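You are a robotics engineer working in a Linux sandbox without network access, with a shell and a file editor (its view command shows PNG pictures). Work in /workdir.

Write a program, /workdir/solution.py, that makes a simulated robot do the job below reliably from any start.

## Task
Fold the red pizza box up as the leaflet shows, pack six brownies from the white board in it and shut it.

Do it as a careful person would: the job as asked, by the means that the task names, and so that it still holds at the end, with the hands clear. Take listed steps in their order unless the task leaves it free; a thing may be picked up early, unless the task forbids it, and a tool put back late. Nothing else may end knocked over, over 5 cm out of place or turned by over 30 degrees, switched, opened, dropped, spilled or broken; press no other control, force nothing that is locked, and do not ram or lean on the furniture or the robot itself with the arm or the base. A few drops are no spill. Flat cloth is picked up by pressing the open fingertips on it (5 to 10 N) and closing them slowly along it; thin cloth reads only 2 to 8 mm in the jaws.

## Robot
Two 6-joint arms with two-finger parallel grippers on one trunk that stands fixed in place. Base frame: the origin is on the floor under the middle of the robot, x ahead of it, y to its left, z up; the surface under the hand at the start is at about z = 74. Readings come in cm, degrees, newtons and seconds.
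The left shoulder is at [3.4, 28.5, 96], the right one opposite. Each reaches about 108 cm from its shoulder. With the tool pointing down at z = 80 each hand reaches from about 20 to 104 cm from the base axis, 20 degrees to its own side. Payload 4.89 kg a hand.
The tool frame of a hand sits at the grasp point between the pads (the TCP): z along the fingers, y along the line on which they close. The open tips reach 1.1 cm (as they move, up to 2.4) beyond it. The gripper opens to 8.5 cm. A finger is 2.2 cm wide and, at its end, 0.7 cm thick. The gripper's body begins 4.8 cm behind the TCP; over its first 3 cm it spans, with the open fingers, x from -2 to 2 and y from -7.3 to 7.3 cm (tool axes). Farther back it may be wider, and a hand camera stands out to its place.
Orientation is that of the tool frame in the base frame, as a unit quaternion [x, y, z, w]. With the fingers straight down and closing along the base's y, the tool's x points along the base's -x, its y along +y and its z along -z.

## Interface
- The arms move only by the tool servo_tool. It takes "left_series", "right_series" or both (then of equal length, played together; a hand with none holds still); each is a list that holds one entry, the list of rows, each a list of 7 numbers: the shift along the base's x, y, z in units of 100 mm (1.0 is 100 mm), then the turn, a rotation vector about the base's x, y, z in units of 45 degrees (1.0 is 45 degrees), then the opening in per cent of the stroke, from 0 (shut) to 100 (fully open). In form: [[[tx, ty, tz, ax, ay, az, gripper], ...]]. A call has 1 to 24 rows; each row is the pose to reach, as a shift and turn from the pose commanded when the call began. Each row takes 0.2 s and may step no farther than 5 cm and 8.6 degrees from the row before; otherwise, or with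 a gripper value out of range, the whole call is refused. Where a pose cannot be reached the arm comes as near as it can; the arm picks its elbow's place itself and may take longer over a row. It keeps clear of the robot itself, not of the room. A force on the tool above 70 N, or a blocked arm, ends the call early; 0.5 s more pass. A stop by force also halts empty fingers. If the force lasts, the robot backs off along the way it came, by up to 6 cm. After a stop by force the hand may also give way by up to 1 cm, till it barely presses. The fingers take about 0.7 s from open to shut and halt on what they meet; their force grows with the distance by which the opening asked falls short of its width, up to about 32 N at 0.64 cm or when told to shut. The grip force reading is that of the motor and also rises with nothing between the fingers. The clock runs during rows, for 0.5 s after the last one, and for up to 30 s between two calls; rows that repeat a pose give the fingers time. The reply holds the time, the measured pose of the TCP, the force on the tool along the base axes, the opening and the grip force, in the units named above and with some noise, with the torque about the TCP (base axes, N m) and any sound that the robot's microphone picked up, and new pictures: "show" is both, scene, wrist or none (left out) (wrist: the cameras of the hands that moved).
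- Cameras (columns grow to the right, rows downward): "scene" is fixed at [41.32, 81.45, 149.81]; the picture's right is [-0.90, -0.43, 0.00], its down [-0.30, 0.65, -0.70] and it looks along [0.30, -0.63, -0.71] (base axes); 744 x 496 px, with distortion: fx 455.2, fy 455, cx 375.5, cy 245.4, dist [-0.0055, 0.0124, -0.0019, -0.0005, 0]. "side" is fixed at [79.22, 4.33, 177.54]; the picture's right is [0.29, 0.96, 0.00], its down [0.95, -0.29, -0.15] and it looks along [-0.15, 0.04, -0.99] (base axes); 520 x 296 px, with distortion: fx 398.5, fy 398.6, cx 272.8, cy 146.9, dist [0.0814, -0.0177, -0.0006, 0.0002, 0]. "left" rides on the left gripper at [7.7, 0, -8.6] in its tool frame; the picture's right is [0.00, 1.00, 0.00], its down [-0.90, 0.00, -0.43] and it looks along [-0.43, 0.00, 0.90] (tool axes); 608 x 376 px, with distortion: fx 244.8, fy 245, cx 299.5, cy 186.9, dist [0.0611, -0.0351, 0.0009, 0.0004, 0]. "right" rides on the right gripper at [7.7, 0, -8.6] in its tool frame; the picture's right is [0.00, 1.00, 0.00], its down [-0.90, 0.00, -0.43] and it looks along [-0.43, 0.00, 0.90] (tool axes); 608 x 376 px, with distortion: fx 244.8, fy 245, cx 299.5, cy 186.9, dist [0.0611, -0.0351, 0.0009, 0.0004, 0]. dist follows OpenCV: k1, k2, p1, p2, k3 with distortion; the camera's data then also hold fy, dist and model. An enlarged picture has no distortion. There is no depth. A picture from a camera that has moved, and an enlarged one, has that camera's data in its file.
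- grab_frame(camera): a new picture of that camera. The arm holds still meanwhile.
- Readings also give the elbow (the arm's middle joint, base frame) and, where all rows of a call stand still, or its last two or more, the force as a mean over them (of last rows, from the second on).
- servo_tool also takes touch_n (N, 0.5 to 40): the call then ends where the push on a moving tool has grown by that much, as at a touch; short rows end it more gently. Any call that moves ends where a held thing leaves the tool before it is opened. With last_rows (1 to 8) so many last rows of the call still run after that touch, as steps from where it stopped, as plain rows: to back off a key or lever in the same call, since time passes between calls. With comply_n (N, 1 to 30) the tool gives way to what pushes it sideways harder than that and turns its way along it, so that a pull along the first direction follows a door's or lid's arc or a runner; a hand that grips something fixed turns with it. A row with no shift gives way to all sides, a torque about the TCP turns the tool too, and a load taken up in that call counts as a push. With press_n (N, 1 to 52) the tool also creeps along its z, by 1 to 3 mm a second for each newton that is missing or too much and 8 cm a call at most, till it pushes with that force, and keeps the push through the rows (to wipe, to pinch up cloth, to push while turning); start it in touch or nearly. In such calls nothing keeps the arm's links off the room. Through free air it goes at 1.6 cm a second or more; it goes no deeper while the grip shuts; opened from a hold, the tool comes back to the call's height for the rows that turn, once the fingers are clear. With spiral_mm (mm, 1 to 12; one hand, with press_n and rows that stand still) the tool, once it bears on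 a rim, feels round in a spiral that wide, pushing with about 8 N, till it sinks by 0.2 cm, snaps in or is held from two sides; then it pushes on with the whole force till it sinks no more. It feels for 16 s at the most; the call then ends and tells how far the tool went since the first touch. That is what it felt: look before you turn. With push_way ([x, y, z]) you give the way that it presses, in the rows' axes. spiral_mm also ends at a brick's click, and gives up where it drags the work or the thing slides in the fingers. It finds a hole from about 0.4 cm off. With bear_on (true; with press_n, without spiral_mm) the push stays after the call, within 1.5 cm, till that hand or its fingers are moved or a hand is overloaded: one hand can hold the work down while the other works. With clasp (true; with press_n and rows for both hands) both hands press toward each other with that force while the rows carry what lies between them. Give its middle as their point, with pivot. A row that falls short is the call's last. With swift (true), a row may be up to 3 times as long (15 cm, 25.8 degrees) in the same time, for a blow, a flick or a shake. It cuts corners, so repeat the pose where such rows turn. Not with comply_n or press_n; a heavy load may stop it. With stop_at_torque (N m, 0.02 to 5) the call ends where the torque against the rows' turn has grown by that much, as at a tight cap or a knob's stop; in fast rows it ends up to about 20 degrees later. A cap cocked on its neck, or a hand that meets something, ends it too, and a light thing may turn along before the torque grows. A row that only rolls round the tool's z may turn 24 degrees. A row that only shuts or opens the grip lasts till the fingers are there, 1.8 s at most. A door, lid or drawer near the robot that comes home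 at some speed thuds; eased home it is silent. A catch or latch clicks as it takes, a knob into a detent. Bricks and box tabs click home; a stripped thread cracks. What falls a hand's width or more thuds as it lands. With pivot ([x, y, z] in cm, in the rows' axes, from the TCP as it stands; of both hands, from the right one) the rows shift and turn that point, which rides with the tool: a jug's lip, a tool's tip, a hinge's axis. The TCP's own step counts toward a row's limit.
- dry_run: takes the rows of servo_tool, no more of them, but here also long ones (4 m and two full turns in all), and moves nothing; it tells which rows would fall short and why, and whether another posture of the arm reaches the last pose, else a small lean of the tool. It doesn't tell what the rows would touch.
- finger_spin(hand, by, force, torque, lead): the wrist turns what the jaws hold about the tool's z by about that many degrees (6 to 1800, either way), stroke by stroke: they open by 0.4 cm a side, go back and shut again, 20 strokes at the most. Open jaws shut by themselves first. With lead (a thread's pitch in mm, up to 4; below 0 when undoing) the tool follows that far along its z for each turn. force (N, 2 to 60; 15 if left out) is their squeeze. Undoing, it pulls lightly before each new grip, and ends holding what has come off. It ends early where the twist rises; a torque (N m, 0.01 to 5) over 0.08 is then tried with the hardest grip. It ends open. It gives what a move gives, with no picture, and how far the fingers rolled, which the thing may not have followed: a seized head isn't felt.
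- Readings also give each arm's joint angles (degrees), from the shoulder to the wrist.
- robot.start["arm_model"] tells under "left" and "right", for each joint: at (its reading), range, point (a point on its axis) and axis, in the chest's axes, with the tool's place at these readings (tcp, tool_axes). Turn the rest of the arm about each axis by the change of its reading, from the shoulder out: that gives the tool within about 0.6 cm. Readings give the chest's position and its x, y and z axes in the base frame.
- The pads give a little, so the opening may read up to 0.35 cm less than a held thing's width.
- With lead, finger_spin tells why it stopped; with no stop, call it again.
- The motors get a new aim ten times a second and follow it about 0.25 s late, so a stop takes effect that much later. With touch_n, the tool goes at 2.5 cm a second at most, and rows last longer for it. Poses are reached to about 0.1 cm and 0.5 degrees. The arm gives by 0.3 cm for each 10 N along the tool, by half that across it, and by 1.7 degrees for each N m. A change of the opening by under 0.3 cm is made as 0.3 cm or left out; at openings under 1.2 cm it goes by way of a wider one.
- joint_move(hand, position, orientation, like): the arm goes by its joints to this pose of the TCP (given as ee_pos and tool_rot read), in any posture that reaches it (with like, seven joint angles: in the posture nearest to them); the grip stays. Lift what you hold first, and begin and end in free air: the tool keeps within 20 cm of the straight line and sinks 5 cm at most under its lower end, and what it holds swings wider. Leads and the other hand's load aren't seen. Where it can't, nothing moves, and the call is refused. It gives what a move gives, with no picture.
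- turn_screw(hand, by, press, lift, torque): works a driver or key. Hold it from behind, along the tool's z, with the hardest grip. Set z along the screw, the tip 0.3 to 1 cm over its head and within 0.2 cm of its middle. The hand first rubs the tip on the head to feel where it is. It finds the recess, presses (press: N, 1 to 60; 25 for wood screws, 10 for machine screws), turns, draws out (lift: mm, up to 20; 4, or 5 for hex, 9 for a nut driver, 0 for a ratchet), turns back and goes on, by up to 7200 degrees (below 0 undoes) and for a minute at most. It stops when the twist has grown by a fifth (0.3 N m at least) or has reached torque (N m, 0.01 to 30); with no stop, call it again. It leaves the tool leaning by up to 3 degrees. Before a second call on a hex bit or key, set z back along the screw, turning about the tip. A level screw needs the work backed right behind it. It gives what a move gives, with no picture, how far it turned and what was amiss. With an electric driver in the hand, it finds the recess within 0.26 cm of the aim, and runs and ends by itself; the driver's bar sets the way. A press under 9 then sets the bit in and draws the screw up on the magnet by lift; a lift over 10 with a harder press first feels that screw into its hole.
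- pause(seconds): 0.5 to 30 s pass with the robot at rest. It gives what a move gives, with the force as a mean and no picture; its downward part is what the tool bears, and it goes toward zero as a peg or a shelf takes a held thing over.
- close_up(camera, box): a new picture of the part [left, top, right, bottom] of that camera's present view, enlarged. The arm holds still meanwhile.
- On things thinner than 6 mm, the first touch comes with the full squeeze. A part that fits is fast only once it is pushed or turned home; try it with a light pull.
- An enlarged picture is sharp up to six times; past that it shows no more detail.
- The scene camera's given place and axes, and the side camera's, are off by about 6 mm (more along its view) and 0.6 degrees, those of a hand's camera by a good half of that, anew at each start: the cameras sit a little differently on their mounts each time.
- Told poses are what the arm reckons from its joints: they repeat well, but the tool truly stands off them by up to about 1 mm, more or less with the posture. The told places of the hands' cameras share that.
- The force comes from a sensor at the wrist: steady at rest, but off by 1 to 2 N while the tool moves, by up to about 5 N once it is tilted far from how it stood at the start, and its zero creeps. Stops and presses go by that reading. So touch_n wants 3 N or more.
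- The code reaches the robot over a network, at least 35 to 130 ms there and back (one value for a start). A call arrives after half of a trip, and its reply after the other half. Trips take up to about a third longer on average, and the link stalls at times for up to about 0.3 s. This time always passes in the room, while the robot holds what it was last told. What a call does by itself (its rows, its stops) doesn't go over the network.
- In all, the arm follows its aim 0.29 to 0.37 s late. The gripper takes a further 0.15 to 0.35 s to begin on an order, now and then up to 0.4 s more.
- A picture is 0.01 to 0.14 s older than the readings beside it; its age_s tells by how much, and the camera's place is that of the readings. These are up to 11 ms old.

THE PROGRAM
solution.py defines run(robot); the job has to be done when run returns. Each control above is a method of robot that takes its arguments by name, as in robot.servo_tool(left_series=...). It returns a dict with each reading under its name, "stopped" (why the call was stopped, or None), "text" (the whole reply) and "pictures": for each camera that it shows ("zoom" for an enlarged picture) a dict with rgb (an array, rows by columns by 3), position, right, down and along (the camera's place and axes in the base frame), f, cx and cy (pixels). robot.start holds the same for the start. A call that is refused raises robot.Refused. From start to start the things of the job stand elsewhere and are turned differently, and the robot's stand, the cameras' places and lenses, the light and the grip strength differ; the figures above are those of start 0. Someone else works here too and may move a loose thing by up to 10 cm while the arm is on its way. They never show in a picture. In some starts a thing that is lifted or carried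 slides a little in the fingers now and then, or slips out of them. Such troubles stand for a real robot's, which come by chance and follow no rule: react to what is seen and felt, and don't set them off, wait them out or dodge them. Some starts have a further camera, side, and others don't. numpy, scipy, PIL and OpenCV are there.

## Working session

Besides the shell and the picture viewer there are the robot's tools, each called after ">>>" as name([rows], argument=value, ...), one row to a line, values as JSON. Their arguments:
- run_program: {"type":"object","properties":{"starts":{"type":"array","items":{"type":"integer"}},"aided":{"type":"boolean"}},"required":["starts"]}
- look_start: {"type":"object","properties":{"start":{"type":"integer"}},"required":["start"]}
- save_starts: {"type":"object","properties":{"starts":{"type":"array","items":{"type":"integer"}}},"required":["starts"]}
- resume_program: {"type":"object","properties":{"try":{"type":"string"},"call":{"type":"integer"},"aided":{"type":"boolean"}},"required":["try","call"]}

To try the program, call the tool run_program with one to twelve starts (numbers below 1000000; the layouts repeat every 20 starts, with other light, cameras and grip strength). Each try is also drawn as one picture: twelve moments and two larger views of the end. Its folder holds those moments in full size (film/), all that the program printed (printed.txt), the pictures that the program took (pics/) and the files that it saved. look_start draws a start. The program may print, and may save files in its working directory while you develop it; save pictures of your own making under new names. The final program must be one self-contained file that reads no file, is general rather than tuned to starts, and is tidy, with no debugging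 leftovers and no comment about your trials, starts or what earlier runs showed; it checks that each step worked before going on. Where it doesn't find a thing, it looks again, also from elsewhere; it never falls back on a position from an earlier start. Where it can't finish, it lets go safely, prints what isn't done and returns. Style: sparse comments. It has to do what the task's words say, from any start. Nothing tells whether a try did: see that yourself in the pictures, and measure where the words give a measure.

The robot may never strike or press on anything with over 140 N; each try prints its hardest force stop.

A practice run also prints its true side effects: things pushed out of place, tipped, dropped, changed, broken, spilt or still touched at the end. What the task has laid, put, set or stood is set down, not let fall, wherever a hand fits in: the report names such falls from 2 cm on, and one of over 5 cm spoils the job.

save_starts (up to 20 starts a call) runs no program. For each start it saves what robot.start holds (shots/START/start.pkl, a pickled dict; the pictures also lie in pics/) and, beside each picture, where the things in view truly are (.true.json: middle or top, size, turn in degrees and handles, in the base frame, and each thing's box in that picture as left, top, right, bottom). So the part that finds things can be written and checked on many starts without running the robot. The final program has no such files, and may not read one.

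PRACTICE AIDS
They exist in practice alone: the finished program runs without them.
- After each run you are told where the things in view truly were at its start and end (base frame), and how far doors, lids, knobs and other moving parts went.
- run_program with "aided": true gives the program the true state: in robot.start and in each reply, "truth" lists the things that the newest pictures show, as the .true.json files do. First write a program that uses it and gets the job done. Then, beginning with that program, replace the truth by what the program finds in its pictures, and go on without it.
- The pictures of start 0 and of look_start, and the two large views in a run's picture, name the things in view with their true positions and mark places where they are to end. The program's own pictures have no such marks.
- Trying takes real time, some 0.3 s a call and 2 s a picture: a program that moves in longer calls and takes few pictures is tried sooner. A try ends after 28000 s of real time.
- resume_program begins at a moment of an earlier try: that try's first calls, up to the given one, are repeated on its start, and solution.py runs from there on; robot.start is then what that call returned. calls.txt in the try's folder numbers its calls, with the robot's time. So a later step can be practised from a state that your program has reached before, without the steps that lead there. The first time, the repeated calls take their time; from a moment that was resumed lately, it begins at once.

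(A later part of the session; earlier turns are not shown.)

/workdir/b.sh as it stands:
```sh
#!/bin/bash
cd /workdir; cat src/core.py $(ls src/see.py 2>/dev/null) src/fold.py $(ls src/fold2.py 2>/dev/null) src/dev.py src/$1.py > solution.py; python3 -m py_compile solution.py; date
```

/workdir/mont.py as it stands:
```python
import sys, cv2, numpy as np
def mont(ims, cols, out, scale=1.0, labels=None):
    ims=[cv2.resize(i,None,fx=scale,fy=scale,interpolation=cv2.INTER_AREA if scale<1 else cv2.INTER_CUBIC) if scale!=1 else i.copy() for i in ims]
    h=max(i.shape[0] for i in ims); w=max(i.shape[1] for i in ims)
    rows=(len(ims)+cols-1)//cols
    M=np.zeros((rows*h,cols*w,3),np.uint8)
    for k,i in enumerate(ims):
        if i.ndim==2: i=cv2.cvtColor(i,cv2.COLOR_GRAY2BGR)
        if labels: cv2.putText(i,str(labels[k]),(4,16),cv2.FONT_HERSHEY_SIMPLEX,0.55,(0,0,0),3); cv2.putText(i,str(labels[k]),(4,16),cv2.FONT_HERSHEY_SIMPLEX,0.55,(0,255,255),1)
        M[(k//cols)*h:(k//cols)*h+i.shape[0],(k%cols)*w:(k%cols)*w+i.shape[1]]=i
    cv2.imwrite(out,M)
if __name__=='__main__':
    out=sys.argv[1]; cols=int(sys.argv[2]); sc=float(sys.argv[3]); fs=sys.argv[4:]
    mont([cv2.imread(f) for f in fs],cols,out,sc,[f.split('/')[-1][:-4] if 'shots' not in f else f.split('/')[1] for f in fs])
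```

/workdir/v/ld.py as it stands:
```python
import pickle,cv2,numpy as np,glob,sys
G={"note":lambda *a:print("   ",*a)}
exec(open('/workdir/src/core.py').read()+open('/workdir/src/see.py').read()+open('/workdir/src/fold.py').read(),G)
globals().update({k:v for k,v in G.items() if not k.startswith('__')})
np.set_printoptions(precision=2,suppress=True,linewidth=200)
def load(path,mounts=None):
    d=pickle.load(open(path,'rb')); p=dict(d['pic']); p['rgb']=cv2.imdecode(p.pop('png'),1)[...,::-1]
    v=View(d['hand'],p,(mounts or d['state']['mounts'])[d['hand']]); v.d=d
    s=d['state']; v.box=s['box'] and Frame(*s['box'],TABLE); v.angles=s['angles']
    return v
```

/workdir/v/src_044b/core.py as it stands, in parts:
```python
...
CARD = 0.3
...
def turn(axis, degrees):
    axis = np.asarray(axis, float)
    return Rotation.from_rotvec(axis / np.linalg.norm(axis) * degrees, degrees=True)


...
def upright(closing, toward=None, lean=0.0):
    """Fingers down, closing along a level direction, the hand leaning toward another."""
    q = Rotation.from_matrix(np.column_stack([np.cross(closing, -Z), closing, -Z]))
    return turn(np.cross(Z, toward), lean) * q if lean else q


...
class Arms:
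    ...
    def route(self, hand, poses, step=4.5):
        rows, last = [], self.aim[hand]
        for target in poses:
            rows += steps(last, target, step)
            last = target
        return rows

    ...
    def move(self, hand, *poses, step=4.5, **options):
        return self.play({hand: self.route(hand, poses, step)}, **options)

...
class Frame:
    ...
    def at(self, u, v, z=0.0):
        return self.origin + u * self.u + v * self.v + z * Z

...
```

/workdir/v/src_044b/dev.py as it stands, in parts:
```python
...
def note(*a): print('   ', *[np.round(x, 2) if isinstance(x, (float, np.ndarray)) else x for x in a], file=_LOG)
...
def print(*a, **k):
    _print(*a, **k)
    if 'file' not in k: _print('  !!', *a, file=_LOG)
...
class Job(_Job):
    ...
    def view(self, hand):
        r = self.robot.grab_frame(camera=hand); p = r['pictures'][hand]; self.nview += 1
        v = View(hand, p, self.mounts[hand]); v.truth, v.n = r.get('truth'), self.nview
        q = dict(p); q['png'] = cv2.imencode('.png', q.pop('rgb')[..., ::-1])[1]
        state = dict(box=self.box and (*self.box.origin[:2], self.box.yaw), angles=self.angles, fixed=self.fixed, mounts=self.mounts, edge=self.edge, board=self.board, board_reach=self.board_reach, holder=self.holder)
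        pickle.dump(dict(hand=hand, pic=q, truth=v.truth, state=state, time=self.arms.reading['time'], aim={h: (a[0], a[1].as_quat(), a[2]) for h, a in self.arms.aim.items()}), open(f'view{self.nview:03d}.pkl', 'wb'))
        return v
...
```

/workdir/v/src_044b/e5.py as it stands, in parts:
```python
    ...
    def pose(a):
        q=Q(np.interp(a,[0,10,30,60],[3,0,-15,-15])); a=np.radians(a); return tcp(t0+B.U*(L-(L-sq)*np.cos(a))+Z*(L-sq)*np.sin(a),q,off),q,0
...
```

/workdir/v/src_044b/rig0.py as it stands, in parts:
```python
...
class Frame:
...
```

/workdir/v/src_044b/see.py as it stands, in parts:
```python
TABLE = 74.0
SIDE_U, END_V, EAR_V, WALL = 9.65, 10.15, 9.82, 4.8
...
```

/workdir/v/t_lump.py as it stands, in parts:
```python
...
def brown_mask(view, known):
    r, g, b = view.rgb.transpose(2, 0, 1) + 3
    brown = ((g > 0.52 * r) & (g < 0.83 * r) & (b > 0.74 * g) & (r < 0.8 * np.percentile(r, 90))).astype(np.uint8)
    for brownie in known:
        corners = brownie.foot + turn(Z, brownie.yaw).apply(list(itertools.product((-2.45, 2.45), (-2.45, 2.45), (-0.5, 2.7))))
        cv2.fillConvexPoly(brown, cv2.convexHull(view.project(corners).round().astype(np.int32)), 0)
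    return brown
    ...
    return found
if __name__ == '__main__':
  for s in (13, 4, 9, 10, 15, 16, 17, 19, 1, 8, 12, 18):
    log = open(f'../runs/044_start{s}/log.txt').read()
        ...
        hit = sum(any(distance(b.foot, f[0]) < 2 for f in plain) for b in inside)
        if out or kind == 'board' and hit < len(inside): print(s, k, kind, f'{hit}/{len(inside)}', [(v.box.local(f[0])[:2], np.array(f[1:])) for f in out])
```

View /tmp/a.png

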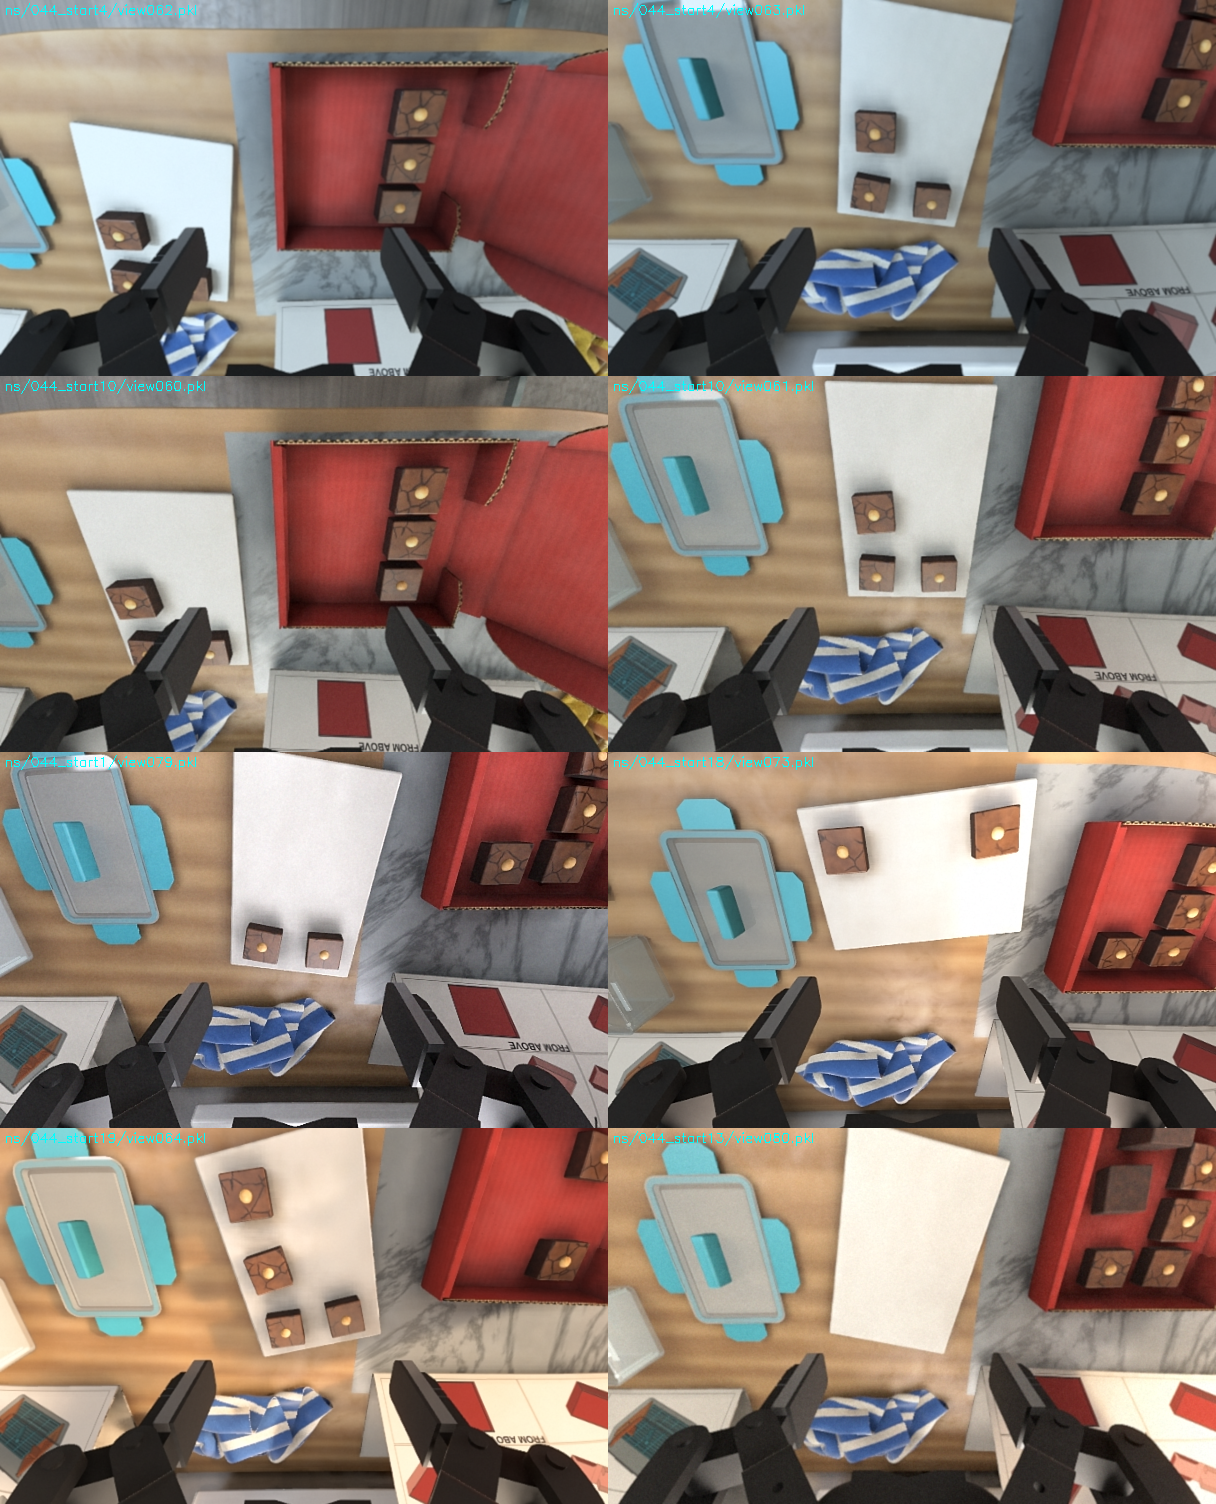

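```bash
cd /workdir/v && python3 - <<'EOF'
import re
s=open('t_lump.py').read()
s=s.replace("""    r, g, b = view.rgb.transpose(2, 0, 1) + 3
    brown = ((g > 0.52 * r) & (g < 0.83 * r) & (b > 0.74 * g) & (r < 0.8 * np.percentile(r, 90))).astype(np.uint8)
""","""    r, g, b = (view.rgb / np.percentile(view.rgb, 95, (0, 1))).transpose(2, 0, 1)
    brown = ((g > 0.52 * r) & (g < 0.85 * r) & (b > 0.76 * g) & (g < 0.5)).astype(np.uint8)
""")
s=s.replace("if out or kind == 'board' and hit < len(inside)","if kind=='board': T[0]+=hit; T[1]+=len(inside)\n        if out")
s=s.replace("if __name__ == '__main__':","T=[0,0]\nif __name__ == '__main__':")
s+="  print(T)\n"
open('t_lump.py','w').write(s)
EOF
python3 t_lump.py; python3 - <<'EOF'
import sys; sys.path.insert(0,'/workdir/v')
from t_lump import *
ims=[]
for s,n in ((4,62),(4,63),(10,61),(1,79),(18,73),(19,64),(13,79),(13,80)):
    v=load(f'../runs/044_start{s}/view{n:03d}.pkl'); im=v.picture['rgb'][...,::-1].copy(); m=brown_mask(v,[])>0
    im[m]=(0,255,0); ims.append(im)
cv2.imwrite('/tmp/a.png',np.vstack([np.hstack(ims[i:i+2]) for i in range(0,8,2)]))
EOF
```

```text
13 71 box 2/4 [(array([-2.76, -3.63]), array([4.59, 4.82, 0.91, 2.12]))]
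13 72 board 1/1 [(array([-2.6, -5.8]), array([2.6 , 4.5 , 0.91, 0.  ]))]
13 79 box 2/4 [(array([-3.15, -3.9 ]), array([4.6 , 4.7 , 0.91, 0.  ])), (array([-7.75, -2.35]), array([  2.5 ,   5.1 ,   0.89, -90.  ]))]
13 80 board 0/0 [(array([-2.84, -5.99]), array([3.  , 4.7 , 0.88, 0.  ]))]
19 40 board 2/6 [(array([ 22.84, -38.43]), array([2.  , 4.2 , 0.84, 0.  ]))]
19 47 board 1/5 [(array([ 21.95, -10.79]), array([3.9 , 4.2 , 0.65, 0.  ]))]
19 57 board 3/4 [(array([ 22.08, -10.85]), array([3.8 , 4.  , 0.66, 0.  ])), (array([ 22.8 , -38.44]), array([2.  , 4.2 , 0.86, 0.  ]))]
19 71 board 1/3 [(array([ 22.02, -10.88]), array([3.7 , 4.2 , 0.65, 0.  ]))]
19 85 board 0/1 [(array([ 22.8 , -38.35]), array([2.1 , 4.2 , 0.87, 0.  ]))]
[102, 266]
```

View /tmp/a.png

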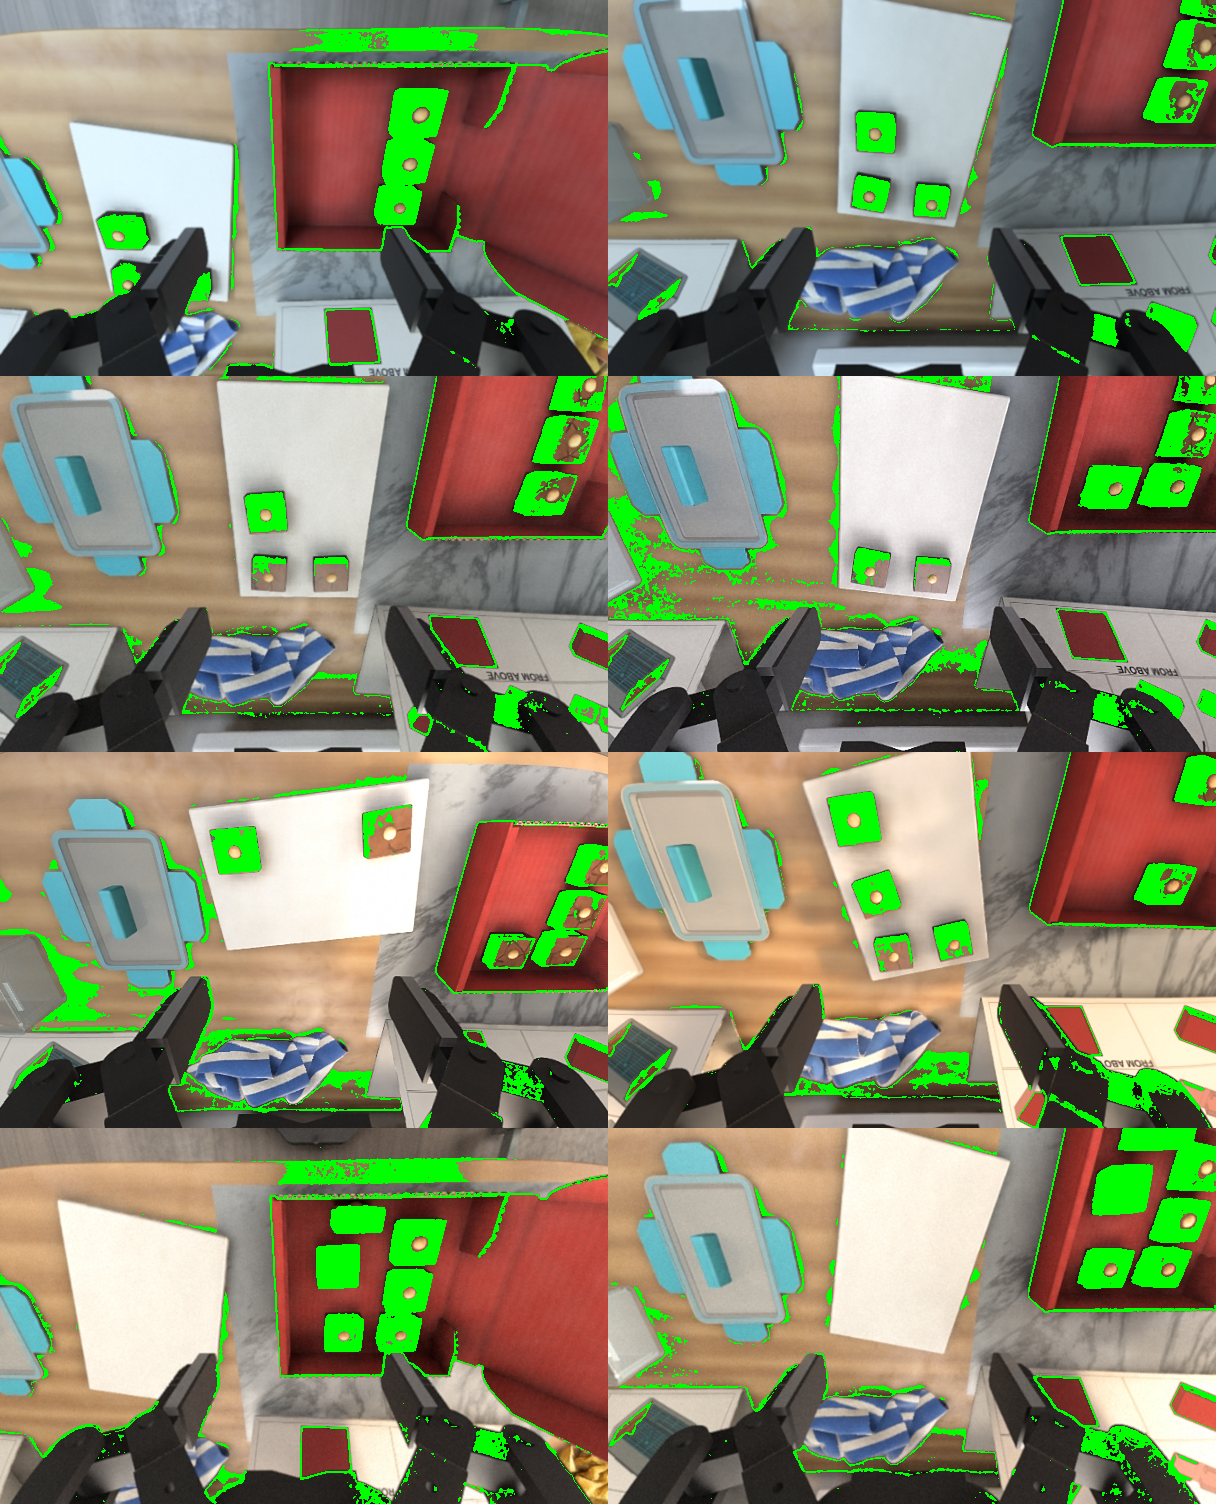

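```bash
cd /workdir && grep -H 'SHORT' runs/04[1-4]_start*/log.txt | cut -c1-120 | sed 's/runs\///; s/\/log.txt: *//' ; for r in 041 042; do grep -E 'taken|roll [lr]|pinched|pressed l|inner wall|bearing' runs/${r}_start18/log.txt | cut -c1-170 | head -24; done
```

```text
041_start0SHORT right 280.8 [-0.11 -0.25 -0.59] [57.52  0.43 83.24]
041_start1SHORT right 240.1 [-0.09 -0.17 -0.48] [47.46  7.72 83.24]
041_start18SHORT right 228.7 [-0.02 -0.28 -0.47] [40.84  9.31 83.24]
041_start20SHORT right 268.1 [-0.12 -0.2  -0.53] [57.19  1.3  83.24]
041_start8SHORT right 229.6 [-0.16 -0.22 -0.43] [42.52  4.85 83.25]
042_start0SHORT right 275.1 [-0.12 -0.2  -0.54] [57.36  0.7  83.24]
042_start11SHORT right 217.3 [ 0.07 -0.05  0.62] [57.6  13.71 78.52]
042_start11SHORT right 219.8 [-0.05  0.05 -0.64] [57.67 13.66 87.24]
042_start11SHORT right 311.5 [-0.05 -0.2  -0.46] [57.34  4.24 83.24]
042_start4SHORT right 233.6 [-0.11 -0.18 -0.49] [57.68 -4.45 83.24]
042_start5SHORT right 260.9 [-0.11 -0.2  -0.43] [57.43 -7.   83.24]
042_start6SHORT right 240.3 [ 0.   -0.2  -0.41] [47.34  0.48 83.24]
044_start17SHORT right 229.7 [-0.13 -0.11 -0.46] [47.21  4.6  83.23]
044_start18SHORT left 248.1 [-0.02 -0.    1.03] [52.54 20.3  82.86]
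044_start18SHORT left 252.8 [-0.03 -0.07  0.7 ] [52.52 20.3  82.09]
044_start18SHORT right 356.8 [-0.1  -0.35 -0.56] [41.02  9.41 83.24]
044_start19SHORT right 247.2 [-0.07 -0.15 -0.55] [52.19  3.59 83.23]
044_start4SHORT right 233.3 [-0.19 -0.22 -0.48] [57.75 -4.57 83.24]
044_start8SHORT right 238.8 [-0.04 -0.17 -0.44] [46.25  6.48 93.06]
179 pinched r tip=[  0.01 -16.14   2.71] F=[1.3 1.3 0.3] op=0.32 gf=24.7 oF=[ 1.  4. 35.] 
193 roll r tip=[-3.52 -7.23  7.1 ] F=[-1.1  0.4 10.1] op=0.0 gf=19.8 oF=[-0.  3. 35.] 
198 taken l tip=[ 5.07 -5.75  6.84] F=[-3.5  6.2 21.1] op=0.0 gf=19.8 oF=[ 0. -0.  0.] 
    [1] taken: inner=74 top=5 NFE=96 front=90 FFE=96 FW=75 NW=75 FBE=91 ([46.3, 28.3, 74.1], 0.0, 0)
205 roll l tip=[ 5.11 -7.59  3.31] F=[-3.8  7.2 22.7] op=0.0 gf=19.7 oF=[-2. -4. -0.] 
211 pinched r tip=[-5.04 -9.83  2.51] F=[ 0.4 -0.  -0.7] op=2.48 gf=24.1 oF=[0. 0. 0.] 
214 pinched r tip=[-5.08 -9.87  2.46] F=[ 0.1  0.1 -0.9] op=1.04 gf=27.9 oF=[0. 0. 1.] 
    [3] pinched: NFE=90 top=53 inner=124 front=91 FFE=90 NW=87 FW=87 NBE=91 ([45.8, 28.3, 74.3], 0.0, 0)
216 bearing r tip=[-5.06 -9.84  2.26] F=[-4.1 -7.2 24.7] op=0.92 gf=23.4 oF=[-0.  1.  0.] 
219 pressed l tip=[ 5.98 -9.58  4.96] F=[-13.8   4.9  51.9] op=0.0 gf=19.4 oF=[-2. -6. 24.]  heard: click, click
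```

```bash
cd /workdir && for s in 16 18 19 13 4 9 10 15 17 1 8 12; do echo "== $s"; grep -B1 -A5 -E ' roll r ' runs/044_start$s/log.txt | head -7 | cut -c1-150; done; python3 mont.py /tmp/a.png 2 0.8 runs/044_start18/s01_taken.jpg runs/044_start18/s02_taken.jpg runs/044_start16/s01_taken.jpg runs/044_start16/s02_roll.jpg
```

```text
== 16
189 look#24 r [46.3  19.06] -0.1 q=105/141=0.74 d=0.08 err=[-0.   -0.04] -0.1 front=43/45
196 roll r tip=[-3.47 -7.79  7.  ] F=[-1.3 -1.4 14.6] op=0.0 gf=30.0 oF=[-0.  2. 36.] 
201 taken l tip=[ 5.15 -6.31  6.96] F=[-3.2  6.5 24.1] op=0.0 gf=30.1 oF=[ 0. -1. -0.] 
    [1] taken: inner=77 top=6 NFE=90 front=83 FFE=90 FW=75 NW=75 FBE=90 ([46.4, 18.9, 74.1], 0.0, 0)
207 roll l tip=[ 5.11 -8.1   3.29] F=[ 0.1  6.2 10.8] op=0.0 gf=29.9 oF=[-1. -4.  0.] 
    [2] roll: NFE=90 inner=108 FFE=90 front=89 top=15 FW=82 NW=82 FBE=90 ([47.5, 17.6, 74.1], -9.0, 0)
212 pinched r tip=[-4.85 -9.65  3.05] F=[-0.6 -0.8 18.8] op=2.0 gf=31.9 oF=[-0. -0.  1.] 
== 18
189 look#24 r [46.28 28.53] 0.2 q=116/136=0.85 d=0.08 err=[-0.12  0.03] 0.2 front=44/46
196 roll r tip=[-3.39 -7.8   6.83] F=[-0.5 -0.2 11. ] op=0.0 gf=20.6 oF=[-1.  3. 34.] 
202 taken l tip=[ 5.11 -6.37  6.67] F=[-0.9  4.  16.5] op=0.0 gf=20.1 oF=[ 1. -0.  0.] 
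    [1] taken: inner=71 top=9 NFE=103 front=93 FFE=103 FW=76 NW=76 FBE=91 ([46.7, 27.8, 74.1], -1.0, 0)
  !! inner wall: stopped in row 7 (left hand): the force on the tool passed its limit at 73 N (the readings are from after the stop); the commanded po
212 look#25 r [47.41 29.84] -5.5 q=116/157=0.74 d=0.08 err=[-0.09 -0.06] -0.5 front=51/53 top=12/3 inner=36/44
216 look#26 r [47.4  29.84] -5.4 q=150/166=0.90 d=0.07 err=[-0.1  -0.06] -0.4 top=12/3 inner=36/44
== 19
207 look#29 r [57.68 22.96] 0.2 q=106/148=0.72 d=0.08 err=[-0.02 -0.14] 0.2 front=44/45
214 roll r tip=[-3.55 -7.79  7.05] F=[-1.9  0.7 15.8] op=0.0 gf=33.9 oF=[ 1.  2. 37.] 
218 taken l tip=[ 5.08 -6.33  6.9 ] F=[-4.7  7.2 22.7] op=0.0 gf=34.1 oF=[ 0. -0.  1.] 
    [1] taken: inner=77 top=6 NFE=92 front=84 FFE=92 FW=74 NW=74 FBE=91 ([57.8, 22.7, 74.1], 0.0, 0)
224 roll l tip=[ 5.41 -7.63  4.42] F=[ 1.  17.2 36.2] op=0.0 gf=34.1 oF=[-1. -4.  0.] 
    [2] roll: NFE=101 inner=98 FFE=101 top=7 front=92 FW=83 NW=83 FBE=91 ([58.9, 21.4, 74.1], -8.0, 0)
229 pinched r tip=[-4.77 -9.76  3.19] F=[-1.6  1.  17.3] op=1.84 gf=26.3 oF=[1. 1. 1.] 
== 13
233 look#26 r [48.14 11.68] 0.7 q=108/143=0.76 d=0.08 err=[0.14 0.08] -0.3 front=46/47
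239 roll r tip=[-3.46 -7.74  6.96] F=[-2.9 -0.2 15. ] op=0.0 gf=24.1 oF=[ 1.  2. 36.] 
244 taken l tip=[ 5.03 -6.42  7.1 ] F=[-2.6  4.5 23.3] op=0.0 gf=24.1 oF=[-1. -1. -1.] 
    [1] taken: inner=76 top=6 NFE=90 front=85 FFE=90 FW=75 NW=75 FBE=92 ([48.1, 11.5, 74.1], 1.0, 0)
251 roll l tip=[ 5.16 -8.14  3.45] F=[ 2.7  5.4 11.7] op=0.0 gf=23.6 oF=[-2. -3. -0.] 
    [2] roll: NFE=90 inner=106 FFE=90 front=89 top=15 FW=82 NW=82 FBE=92 ([49.2, 10.4, 74.1], -8.0, 0)
256 pinched r tip=[-4.91 -9.66  2.76] F=[-2.9 -1.4 15.7] op=2.27 gf=27.4 oF=[ 1. -1. -2.] 
== 4
192 look#24 r [63.37 14.78] 0.3 q=107/137=0.78 d=0.08 err=[ 0.07 -0.12] 0.3 front=44/45
199 roll r tip=[-3.41 -7.81  6.99] F=[-2.8  0.5 13.8] op=0.0 gf=25.4 oF=[-2.  1. 34.] 
204 taken l tip=[ 5.09 -6.32  7.17] F=[-4.   5.2 24.8] op=0.0 gf=24.5 oF=[-2.  0.  1.] 
    [1] taken: inner=74 top=6 NFE=90 front=85 FFE=90 FW=75 NW=74 FBE=91 ([63.4, 14.7, 74.1], 0.0, 0)
210 roll l tip=[ 5.12 -8.08  3.35] F=[-0.7  6.6 10.5] op=0.0 gf=24.6 oF=[-2. -2.  1.] 
    [2] roll: NFE=90 inner=108 FFE=90 front=89 top=14 FW=82 NW=82 FBE=91 ([64.3, 13.6, 74.1], -7.0, 0)
214 pinched r tip=[-4.85 -9.72  3.12] F=[-3.3  0.6 18.4] op=2.4 gf=26.6 oF=[-1.  0.  1.] 
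== 9
200 look#24 r [47.86 15.1 ] 0.1 q=115/140=0.82 d=0.07 err=[-0.04 -0.1 ] 0.1 front=43/44 inner=34/28 NBE=98/92
207 roll r tip=[-3.38 -7.93  6.87] F=[-1.2 -2.1 11.5] op=0.0 gf=18.4 oF=[-1.  2. 34.] 
213 taken l tip=[ 5.09 -6.21  7.11] F=[-3.4  8.3 25.3] op=0.0 gf=18.7 oF=[-0. -1.  0.] 
    [1] taken: inner=73 top=6 NFE=97 front=89 FFE=97 FW=75 NW=75 FBE=93 ([48.0, 15.0, 74.1], 0.0, 0)
220 roll l tip=[ 5.08 -8.21  3.36] F=[ 1.   5.1 12.3] op=0.0 gf=18.7 oF=[-1. -4.  0.] 
    [2] roll: NFE=90 inner=111 FFE=90 top=16 front=90 NW=83 FW=83 FBE=93 ([48.9, 14.0, 74.1], -6.0, 0)
226 pinched r tip=[-4.98 -9.77  2.61] F=[ 1.  -2.4 10.2] op=1.63 gf=25.5 oF=[-1. -0. -1.] 
== 10
202 look#26 r [52.75 20.21] 0.2 q=114/149=0.77 d=0.08 err=[ 0.05 -0.09] 0.2 front=44/45
209 roll r tip=[-3.49 -7.77  7.  ] F=[-1.6  1.7 16. ] op=0.0 gf=23.2 oF=[-1.  1. 35.] 
215 taken l tip=[ 5.12 -6.31  6.94] F=[-5.1  7.1 22.3] op=0.0 gf=23.0 oF=[2. 1. 1.] 
    [1] taken: inner=76 top=8 NFE=90 front=83 FFE=90 FW=74 NW=75 FBE=91 ([52.8, 20.1, 74.1], 0.0, 0)
221 roll l tip=[ 5.16 -8.18  3.14] F=[-0.1  4.8  7.7] op=0.0 gf=22.8 oF=[-1. -2.  0.] 
    [2] roll: NFE=90 inner=111 FFE=90 front=90 top=13 FW=83 NW=83 FBE=91 ([54.0, 18.8, 74.1], -9.0, 0)
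226 pinched r tip=[-4.86 -9.69  3.07] F=[-1.   1.2 16.2] op=2.51 gf=23.1 oF=[-0.  1.  0.] 
== 15
224 look#26 r [52.8  22.53] 1.0 q=113/146=0.77 d=0.08 err=[ 0.1  -0.07] 0.0 front=44/44
230 roll r tip=[-3.51 -7.87  6.97] F=[-0.3  1.6 14.7] op=0.0 gf=18.8 oF=[ 1.  3. 37.] 
236 taken l tip=[ 5.01 -6.38  6.8 ] F=[-3.8  6.2 21. ] op=0.0 gf=18.9 oF=[1. 1. 0.] 
    [1] taken: inner=78 top=6 NFE=92 front=84 FFE=92 FW=75 NW=75 FBE=91 ([52.8, 22.3, 74.1], 1.0, 0)
242 roll l tip=[ 5.08 -8.17  3.13] F=[-0.7  4.9  9.4] op=0.0 gf=19.0 oF=[-1. -2.  0.] 
    [2] roll: NFE=90 inner=112 FFE=90 front=90 top=13 FW=83 NW=83 FBE=91 ([54.0, 21.2, 74.1], -8.0, 0)
248 pinched r tip=[-4.86 -9.78  2.76] F=[-1.5 -1.  12.6] op=1.87 gf=27.0 oF=[-1.  0.  0.] 
== 17
188 look#26 r [52.5  23.88] 0.1 q=110/140=0.79 d=0.08 err=[0.   0.08] 0.1 front=45/46
195 roll r tip=[-3.5  -7.76  7.06] F=[-2.8  1.3 14.1] op=0.0 gf=28.3 oF=[ 1.  3. 36.] 
200 taken l tip=[ 5.14 -6.31  6.86] F=[-2.3  3.9 19.4] op=0.0 gf=27.8 oF=[-0. -1. -2.] 
    [1] taken: inner=77 top=6 NFE=90 front=85 FFE=90 FW=75 NW=75 FBE=91 ([52.6, 23.6, 74.1], 0.0, 0)
206 roll l tip=[ 5.17 -8.08  3.43] F=[ 0.9  4.5 10.2] op=0.0 gf=30.2 oF=[-2. -3. -1.] 
    [2] roll: NFE=90 inner=107 FFE=90 front=89 top=15 FW=82 NW=82 FBE=91 ([53.7, 22.5, 74.1], -9.0, 0)
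211 pinched r tip=[-4.84 -9.6   3.16] F=[-2.9  2.8 19.7] op=2.65 gf=30.4 oF=[ 1. -2. -1.] 
== 1
214 look#25 r [52.77 26.89] 0.4 q=108/145=0.74 d=0.08 err=[-0.03 -0.11] 0.4 front=45/44
221 roll r tip=[-3.5  -7.73  7.  ] F=[-1.6 -1.6 12.5] op=0.0 gf=16.9 oF=[ 2.  4. 34.] 
227 taken l tip=[ 5.09 -6.29  6.85] F=[ 0.   6.6 20.2] op=0.0 gf=16.8 oF=[ 1. -2. -1.] 
    [1] taken: inner=76 top=7 NFE=92 front=84 FFE=92 FW=75 NW=75 FBE=91 ([52.9, 26.7, 74.1], 0.0, 0)
233 roll l tip=[ 5.13 -8.1   3.3 ] F=[ 2.4  7.3 10.2] op=0.0 gf=16.8 oF=[-1. -3.  0.] 
    [2] roll: NFE=90 inner=107 FFE=90 front=89 top=15 FW=82 NW=82 FBE=91 ([53.9, 25.5, 74.1], -8.0, 0)
238 pinched r tip=[-4.97 -9.64  2.76] F=[-2.4  0.9 15.2] op=2.89 gf=18.6 oF=[3. 1. 0.] 
== 8
191 look#24 r [48.12 23.73] 0.0 q=112/147=0.76 d=0.08 err=[-0.08  0.03] 0.0 front=44/45
198 roll r tip=[-3.52 -7.82  6.98] F=[-4.   0.6 14.5] op=0.0 gf=23.2 oF=[-0.  2. 35.] 
203 taken l tip=[ 5.06 -6.33  7.01] F=[-4.5  4.1 27.2] op=0.0 gf=23.1 oF=[-1.  0.  1.] 
    [1] taken: inner=77 top=5 NFE=90 front=85 FFE=90 FW=75 NW=75 FBE=91 ([48.2, 23.6, 74.1], 0.0, 0)
210 roll l tip=[ 5.08 -8.16  3.29] F=[ 0.   4.6 10.5] op=0.0 gf=23.1 oF=[-1. -2. -1.] 
    [2] roll: NFE=90 inner=110 FFE=90 top=15 front=90 NW=83 FW=83 FBE=91 ([49.3, 22.5, 74.1], -7.0, 0)
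215 pinched r tip=[-4.85 -9.77  2.88] F=[-1.7 -1.1 14.8] op=1.96 gf=27.0 oF=[-0. -1.  0.] 
== 12
183 look#24 r [57.87 14.75] 0.3 q=109/145=0.75 d=0.08 err=[ 0.07 -0.05] 0.3 front=44/45
190 roll r tip=[-3.49 -7.86  6.96] F=[-3.4  0.4 14.4] op=0.0 gf=19.3 oF=[ 0.  2. 34.] 
195 taken l tip=[ 5.13 -6.32  6.93] F=[-3.4  5.3 22.2] op=0.0 gf=20.3 oF=[-2. -0.  0.] 
    [1] taken: inner=76 top=7 NFE=91 front=85 FFE=91 FW=75 NW=75 FBE=91 ([57.9, 14.6, 74.1], 0.0, 0)
201 roll l tip=[ 5.2  -8.04  3.34] F=[ 0.6  6.1 10.9] op=0.0 gf=20.0 oF=[-1. -1.  0.] 
    [2] roll: NFE=90 inner=108 FFE=90 front=89 top=14 FW=82 NW=82 FBE=91 ([59.0, 13.4, 74.1], -8.0, 0)
206 pinched r tip=[-4.88 -9.83  2.78] F=[-1.2 -0.9 14.4] op=2.08 gf=21.9 oF=[ 0. -0.  1.] 
```

View /tmp/a.png

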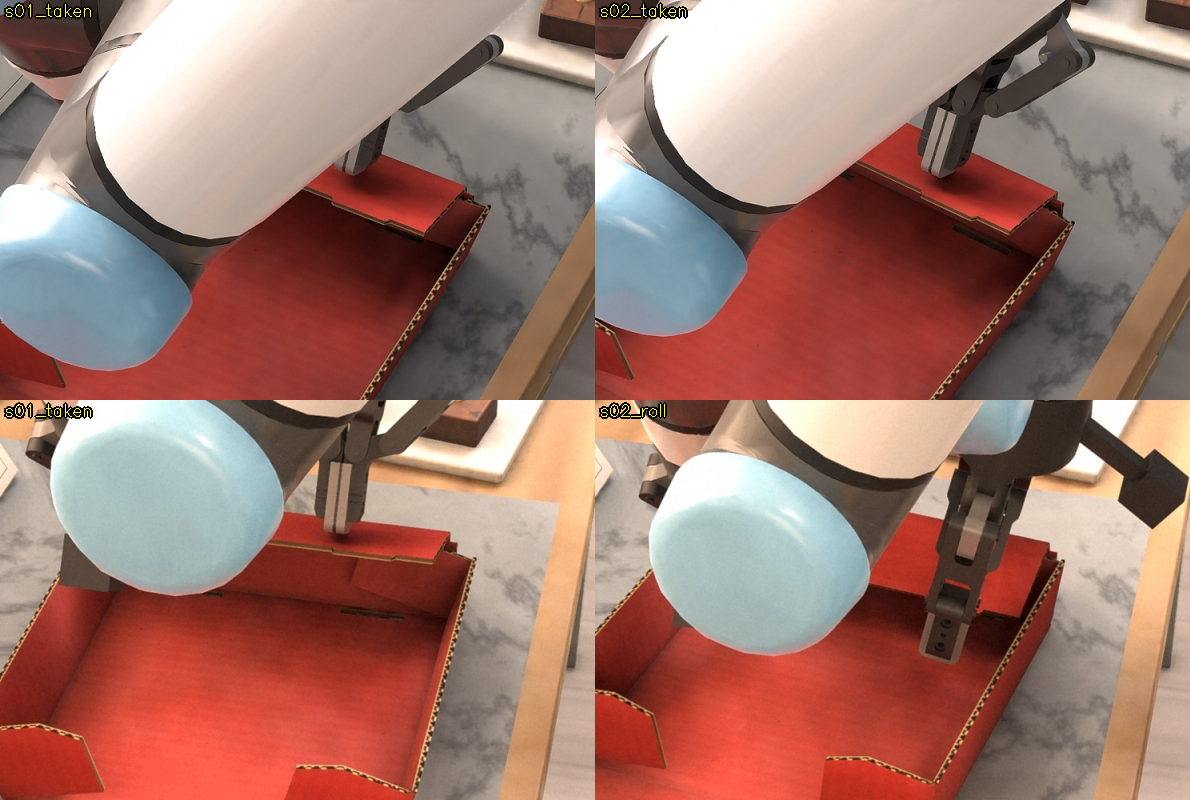

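```bash
cd /workdir && cat > src/p1.py <<'EOF'

def main(robot):
    job = Job(robot); arms = job.arms
    for bx in ((47.5, 29.8, -5), (46.3, 28.5, 0), (46.5, 31.5, -8)):
        box = Frame(*bx, TABLE + 9); out = -box.v; hinge = box.at(0, -END_V, CARD / 2)
        for rlean in (12, 18):
            arms.move('left', pose(box.at(10, 10, 15), upright(box.u, out, -15)))
            arms.move('right', pose(hinge - 5 * box.u + 0.2 * out + 2 * Z, upright(box.v, -box.u, rlean), 0, -0.5))
            for u, lean, side in ((6, -15, 0), (7, -15, 0), (6, -15, 6), (6, -22, 0), (6, -8, 0), (6, -15, -6)):
                q = turn(box.v, side) * upright(box.u, out, lean)
                goal = pose(hinge + u * box.u - 0.5 * out + 4.6 * Z, q)
                rows = arms.route('left', [(goal[0] + 5 * Z, *goal[1:]), goal]); p0, q0, _ = arms.aim['left']
                r = robot.dry_run(left_series=[[[*map(float, (p - p0) / 10), *map(float, (q * q0.inv()).as_rotvec(degrees=True) / 45), 0.0] for p, q, _ in rows]])
                note(bx, rlean, u, lean, side, r['text'][:330].replace('\n', ' | '))
EOF
./b.sh p1
```

```text
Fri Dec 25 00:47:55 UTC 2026
```

>>> run_program(starts=[18], aided=true)

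```text
start 18: the program ran to its end; ended at 19 s after 48 calls; force stops 0; side effects: none; picture: runs/046_start18/film.png
truly, at the start (base frame, cm): red pizza box middle [48.3, 31.7, 74.1], turned -7.0 degrees; brownie middle [46.2, -1.1, 76.2], turned -178.0 degrees; red pizza box inside top [48.3, 31.9, 74.3], turned -7.0 degrees; brownie middle [47.9, -17.0, 76.2], turned -179.0 degrees; brownie middle [47.1, -9.1, 76.2], turned -169.0 degrees; brownie middle [39.1, -9.9, 76.2], turned -172.0 degrees; brownie middle [38.3, -2.0, 76.2], turned -171.0 degrees; brownie middle [40.0, -17.9, 76.2], turned -176.0 degrees; leaflet middle [74.7, 23.6, 87.3], turned -90.0 degrees; red pizza box right side middle [60.3, 30.3, 74.1], turned to 0.0 degrees (shut 90.0, open 0.0); tea towel middle [75.5, -17.1, 76.0], its own corners [[76.9, -31.7, 74.1], [81.7, -18.0, 74.1], [70.2, -5.9, 74.1], [70.5, -16.1, 76.4]], 21% lying open; red pizza box right back ear middle [61.7, 42.8, 74.1], turned to 0.0 degrees (shut 90.0, open 0.0); red pizza box right front ear middle [58.8, 17.7, 74.1], turned to -0.0 degrees (shut 90.0, open 0.0); skinning box left clip middle [57.3, -32.5, 74.6], turned to 0.0 degrees (shut 0.0, open 90.0); second window handle middle [92.9, 40.6, 122.7], turned to 0.0 degrees (shut 0.0, open 90.0); yellow t-shirt middle [75.4, 59.7, 77.1], its own corners (two of the hem, then the upper outer ends) [[78.6, 60.8, 74.9], [76.0, 61.5, 74.1], [69.6, 68.3, 74.1], [78.1, 49.7, 74.2]], the middle of its top edge [71.0, 58.0, 74.2], 21% lying open
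truly, at the end (base frame, cm): red pizza box middle [48.3, 31.7, 74.1], turned -7.0 degrees; brownie middle [46.2, -1.1, 76.2], turned -178.0 degrees; red pizza box inside top [48.3, 31.9, 74.3], turned -7.0 degrees; brownie middle [47.9, -17.0, 76.2], turned -179.0 degrees; brownie middle [47.1, -9.1, 76.2], turned -169.0 degrees; brownie middle [39.1, -9.9, 76.2], turned -172.0 degrees; brownie middle [38.3, -2.0, 76.2], turned -171.0 degrees; brownie middle [40.0, -17.9, 76.2], turned -176.0 degrees; red pizza box left front ear middle [34.8, 20.4, 74.1], turned to -0.0 degrees (shut 90.0, open 0.0); red pizza box front wall middle [46.8, 19.2, 74.1], turned to -0.0 degrees (shut 90.0, open 0.0); red pizza box wall top middle [46.5, 16.5, 74.1], turned to -0.0 degrees (shut 90.0, open 0.0); red pizza box inner wall middle [46.2, 13.8, 74.1], turned to 0.0 degrees (shut 90.0, open 0.0); red pizza box left side middle [36.3, 33.1, 74.1], turned to 0.0 degrees (shut 90.0, open 0.0); red pizza box right front ear middle [58.8, 17.7, 74.1], turned to -0.0 degrees (shut 90.0, open 0.0); red pizza box right side middle [60.3, 30.3, 74.1], turned to 0.0 degrees (shut 90.0, open 0.0); red pizza box right back ear middle [61.7, 42.8, 74.1], turned to 0.0 degrees (shut 90.0, open 0.0)
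truly, parts that move: red pizza box right side turns from 90 (shut) to 0 (open) degrees: 0 at the start, 0 to 0 on the way, 0 at the end; red pizza box right back ear turns from 90 (shut) to 0 (open) degrees: 0 at the start, 0 to 0 on the way, 0 at the end; red pizza box right front ear turns from 90 (shut) to 0 (open) degrees: -0 at the start, -0 to -0 on the way, -0 at the end; skinning box left clip turns from 0 (shut) to 90 (open) degrees: 0 at the start, 0 to 0 on the way, 0 at the end; second window handle turns from 0 (shut) to 90 (open) degrees: 0 at the start, 0 to 0 on the way, 0 at the end; red pizza box back wall turns from 90 (shut) to 0 (open) degrees: -0 at the start, -0 to -0 on the way, -0 at the end; red pizza box right lid wing turns from 90 (shut) to 0 (open) degrees: 0 at the start, 0 to 0 on the way, 0 at the end; red pizza box lid turns from 90 (shut) to 0 (open) degrees: 0 at the start, 0 to 0 on the way, 0 at the end
```

```bash
cd /workdir && cat runs/046_start18/log.txt | cut -c1-330
```

```text
    (47.5, 29.8, -5) 12 6 -15 0 left hand would fall short: row 7 (row 7: the arm would meet the other arm; short by 1.7 cm and 0.0 degrees; no clear posture reaches the last pose from here; it does with the tool turned by [1.0, 14.0, -4.0] degrees about the base axes)
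    (47.5, 29.8, -5) 12 7 -15 0 every row is in reach
    (47.5, 29.8, -5) 12 6 -15 6 every row is in reach
    (47.5, 29.8, -5) 12 6 -22 0 every row is in reach
    (47.5, 29.8, -5) 12 6 -8 0 left hand would fall short: row 5, 6, 7 (row 5: the arm would meet the other arm; short by 0.5 cm and 0.0 degrees; no clear posture reaches the last pose from here; it does with the tool turned by [1.0, 15.0, -2.0] degrees about the base axes)
    (47.5, 29.8, -5) 12 6 -15 -6 left hand would fall short: row 5, 6, 7 (row 5: the arm would meet the other arm; short by 0.5 cm and 0.0 degrees; no clear posture reaches the last pose from here; it does with the tool turned by [2.0, 14.0, -4.0] degrees about the base axes)
    (47.5, 29.8, -5) 18 6 -15 0 every row is in reach
    (47.5, 29.8, -5) 18 7 -15 0 every row is in reach
    (47.5, 29.8, -5) 18 6 -15 6 every row is in reach
    (47.5, 29.8, -5) 18 6 -22 0 every row is in reach
    (47.5, 29.8, -5) 18 6 -8 0 every row is in reach
    (47.5, 29.8, -5) 18 6 -15 -6 left hand would fall short: row 7 (row 7: the arm would meet the other arm; short by 1.9 cm and 0.0 degrees; no clear posture reaches the last pose from here; it does with the tool turned by [2.0, 14.0, -4.0] degrees about the base axes)
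    (46.3, 28.5, 0) 12 6 -15 0 every row is in reach
    (46.3, 28.5, 0) 12 7 -15 0 every row is in reach
    (46.3, 28.5, 0) 12 6 -15 6 every row is in reach
    (46.3, 28.5, 0) 12 6 -22 0 every row is in reach
    (46.3, 28.5, 0) 12 6 -8 0 left hand would fall short: row 6, 7 (row 6: the arm would meet the other arm; short by 1.6 cm and 0.0 degrees; no clear posture reaches the last pose from here; it does with the tool turned by [0.0, 15.0, -2.0] degrees about the base axes)
    (46.3, 28.5, 0) 12 6 -15 -6 every row is in reach
    (46.3, 28.5, 0) 18 6 -15 0 every row is in reach
    (46.3, 28.5, 0) 18 7 -15 0 every row is in reach
    (46.3, 28.5, 0) 18 6 -15 6 every row is in reach
    (46.3, 28.5, 0) 18 6 -22 0 every row is in reach
    (46.3, 28.5, 0) 18 6 -8 0 every row is in reach
    (46.3, 28.5, 0) 18 6 -15 -6 every row is in reach
    (46.5, 31.5, -8) 12 6 -15 0 left hand would fall short: row 6, 7 (row 6: the arm would meet the other arm; short by 1.7 cm and 0.0 degrees; no clear posture reaches the last pose from here; it does with the tool turned by [2.0, 14.0, -4.0] degrees about the base axes)
    (46.5, 31.5, -8) 12 7 -15 0 left hand would fall short: row 7 (row 7: the arm would meet the other arm; short by 1.5 cm and 0.0 degrees; no clear posture reaches the last pose from here; it does with the tool turned by [2.0, 14.0, -4.0] degrees about the base axes)
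    (46.5, 31.5, -8) 12 6 -15 6 every row is in reach
    (46.5, 31.5, -8) 12 6 -22 0 every row is in reach
    (46.5, 31.5, -8) 12 6 -8 0 left hand would fall short: row 5, 6, 7 (row 5: the arm would meet the other arm; short by 1.2 cm and 0.0 degrees; no clear posture reaches the last pose from here; it does with the tool turned by [2.0, 15.0, -2.0] degrees about the base axes)
    (46.5, 31.5, -8) 12 6 -15 -6 left hand would fall short: row 5, 6, 7 (row 5: the arm would meet the other arm; short by 1.8 cm and 1.0 degrees; no clear posture reaches the last pose from here; it does with the tool turned by [2.0, 14.0, -4.0] degrees about the base axes)
    (46.5, 31.5, -8) 18 6 -15 0 every row is in reach
    (46.5, 31.5, -8) 18 7 -15 0 every row is in reach
    (46.5, 31.5, -8) 18 6 -15 6 every row is in reach
    (46.5, 31.5, -8) 18 6 -22 0 every row is in reach
    (46.5, 31.5, -8) 18 6 -8 0 every row is in reach
    (46.5, 31.5, -8) 18 6 -15 -6 left hand would fall short: row 6, 7 (row 6: the arm would meet the other arm; short by 1.4 cm and 0.0 degrees; no clear posture reaches the last pose from here; it does with the tool turned by [2.0, 14.0, -4.0] degrees about the base axes)
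```

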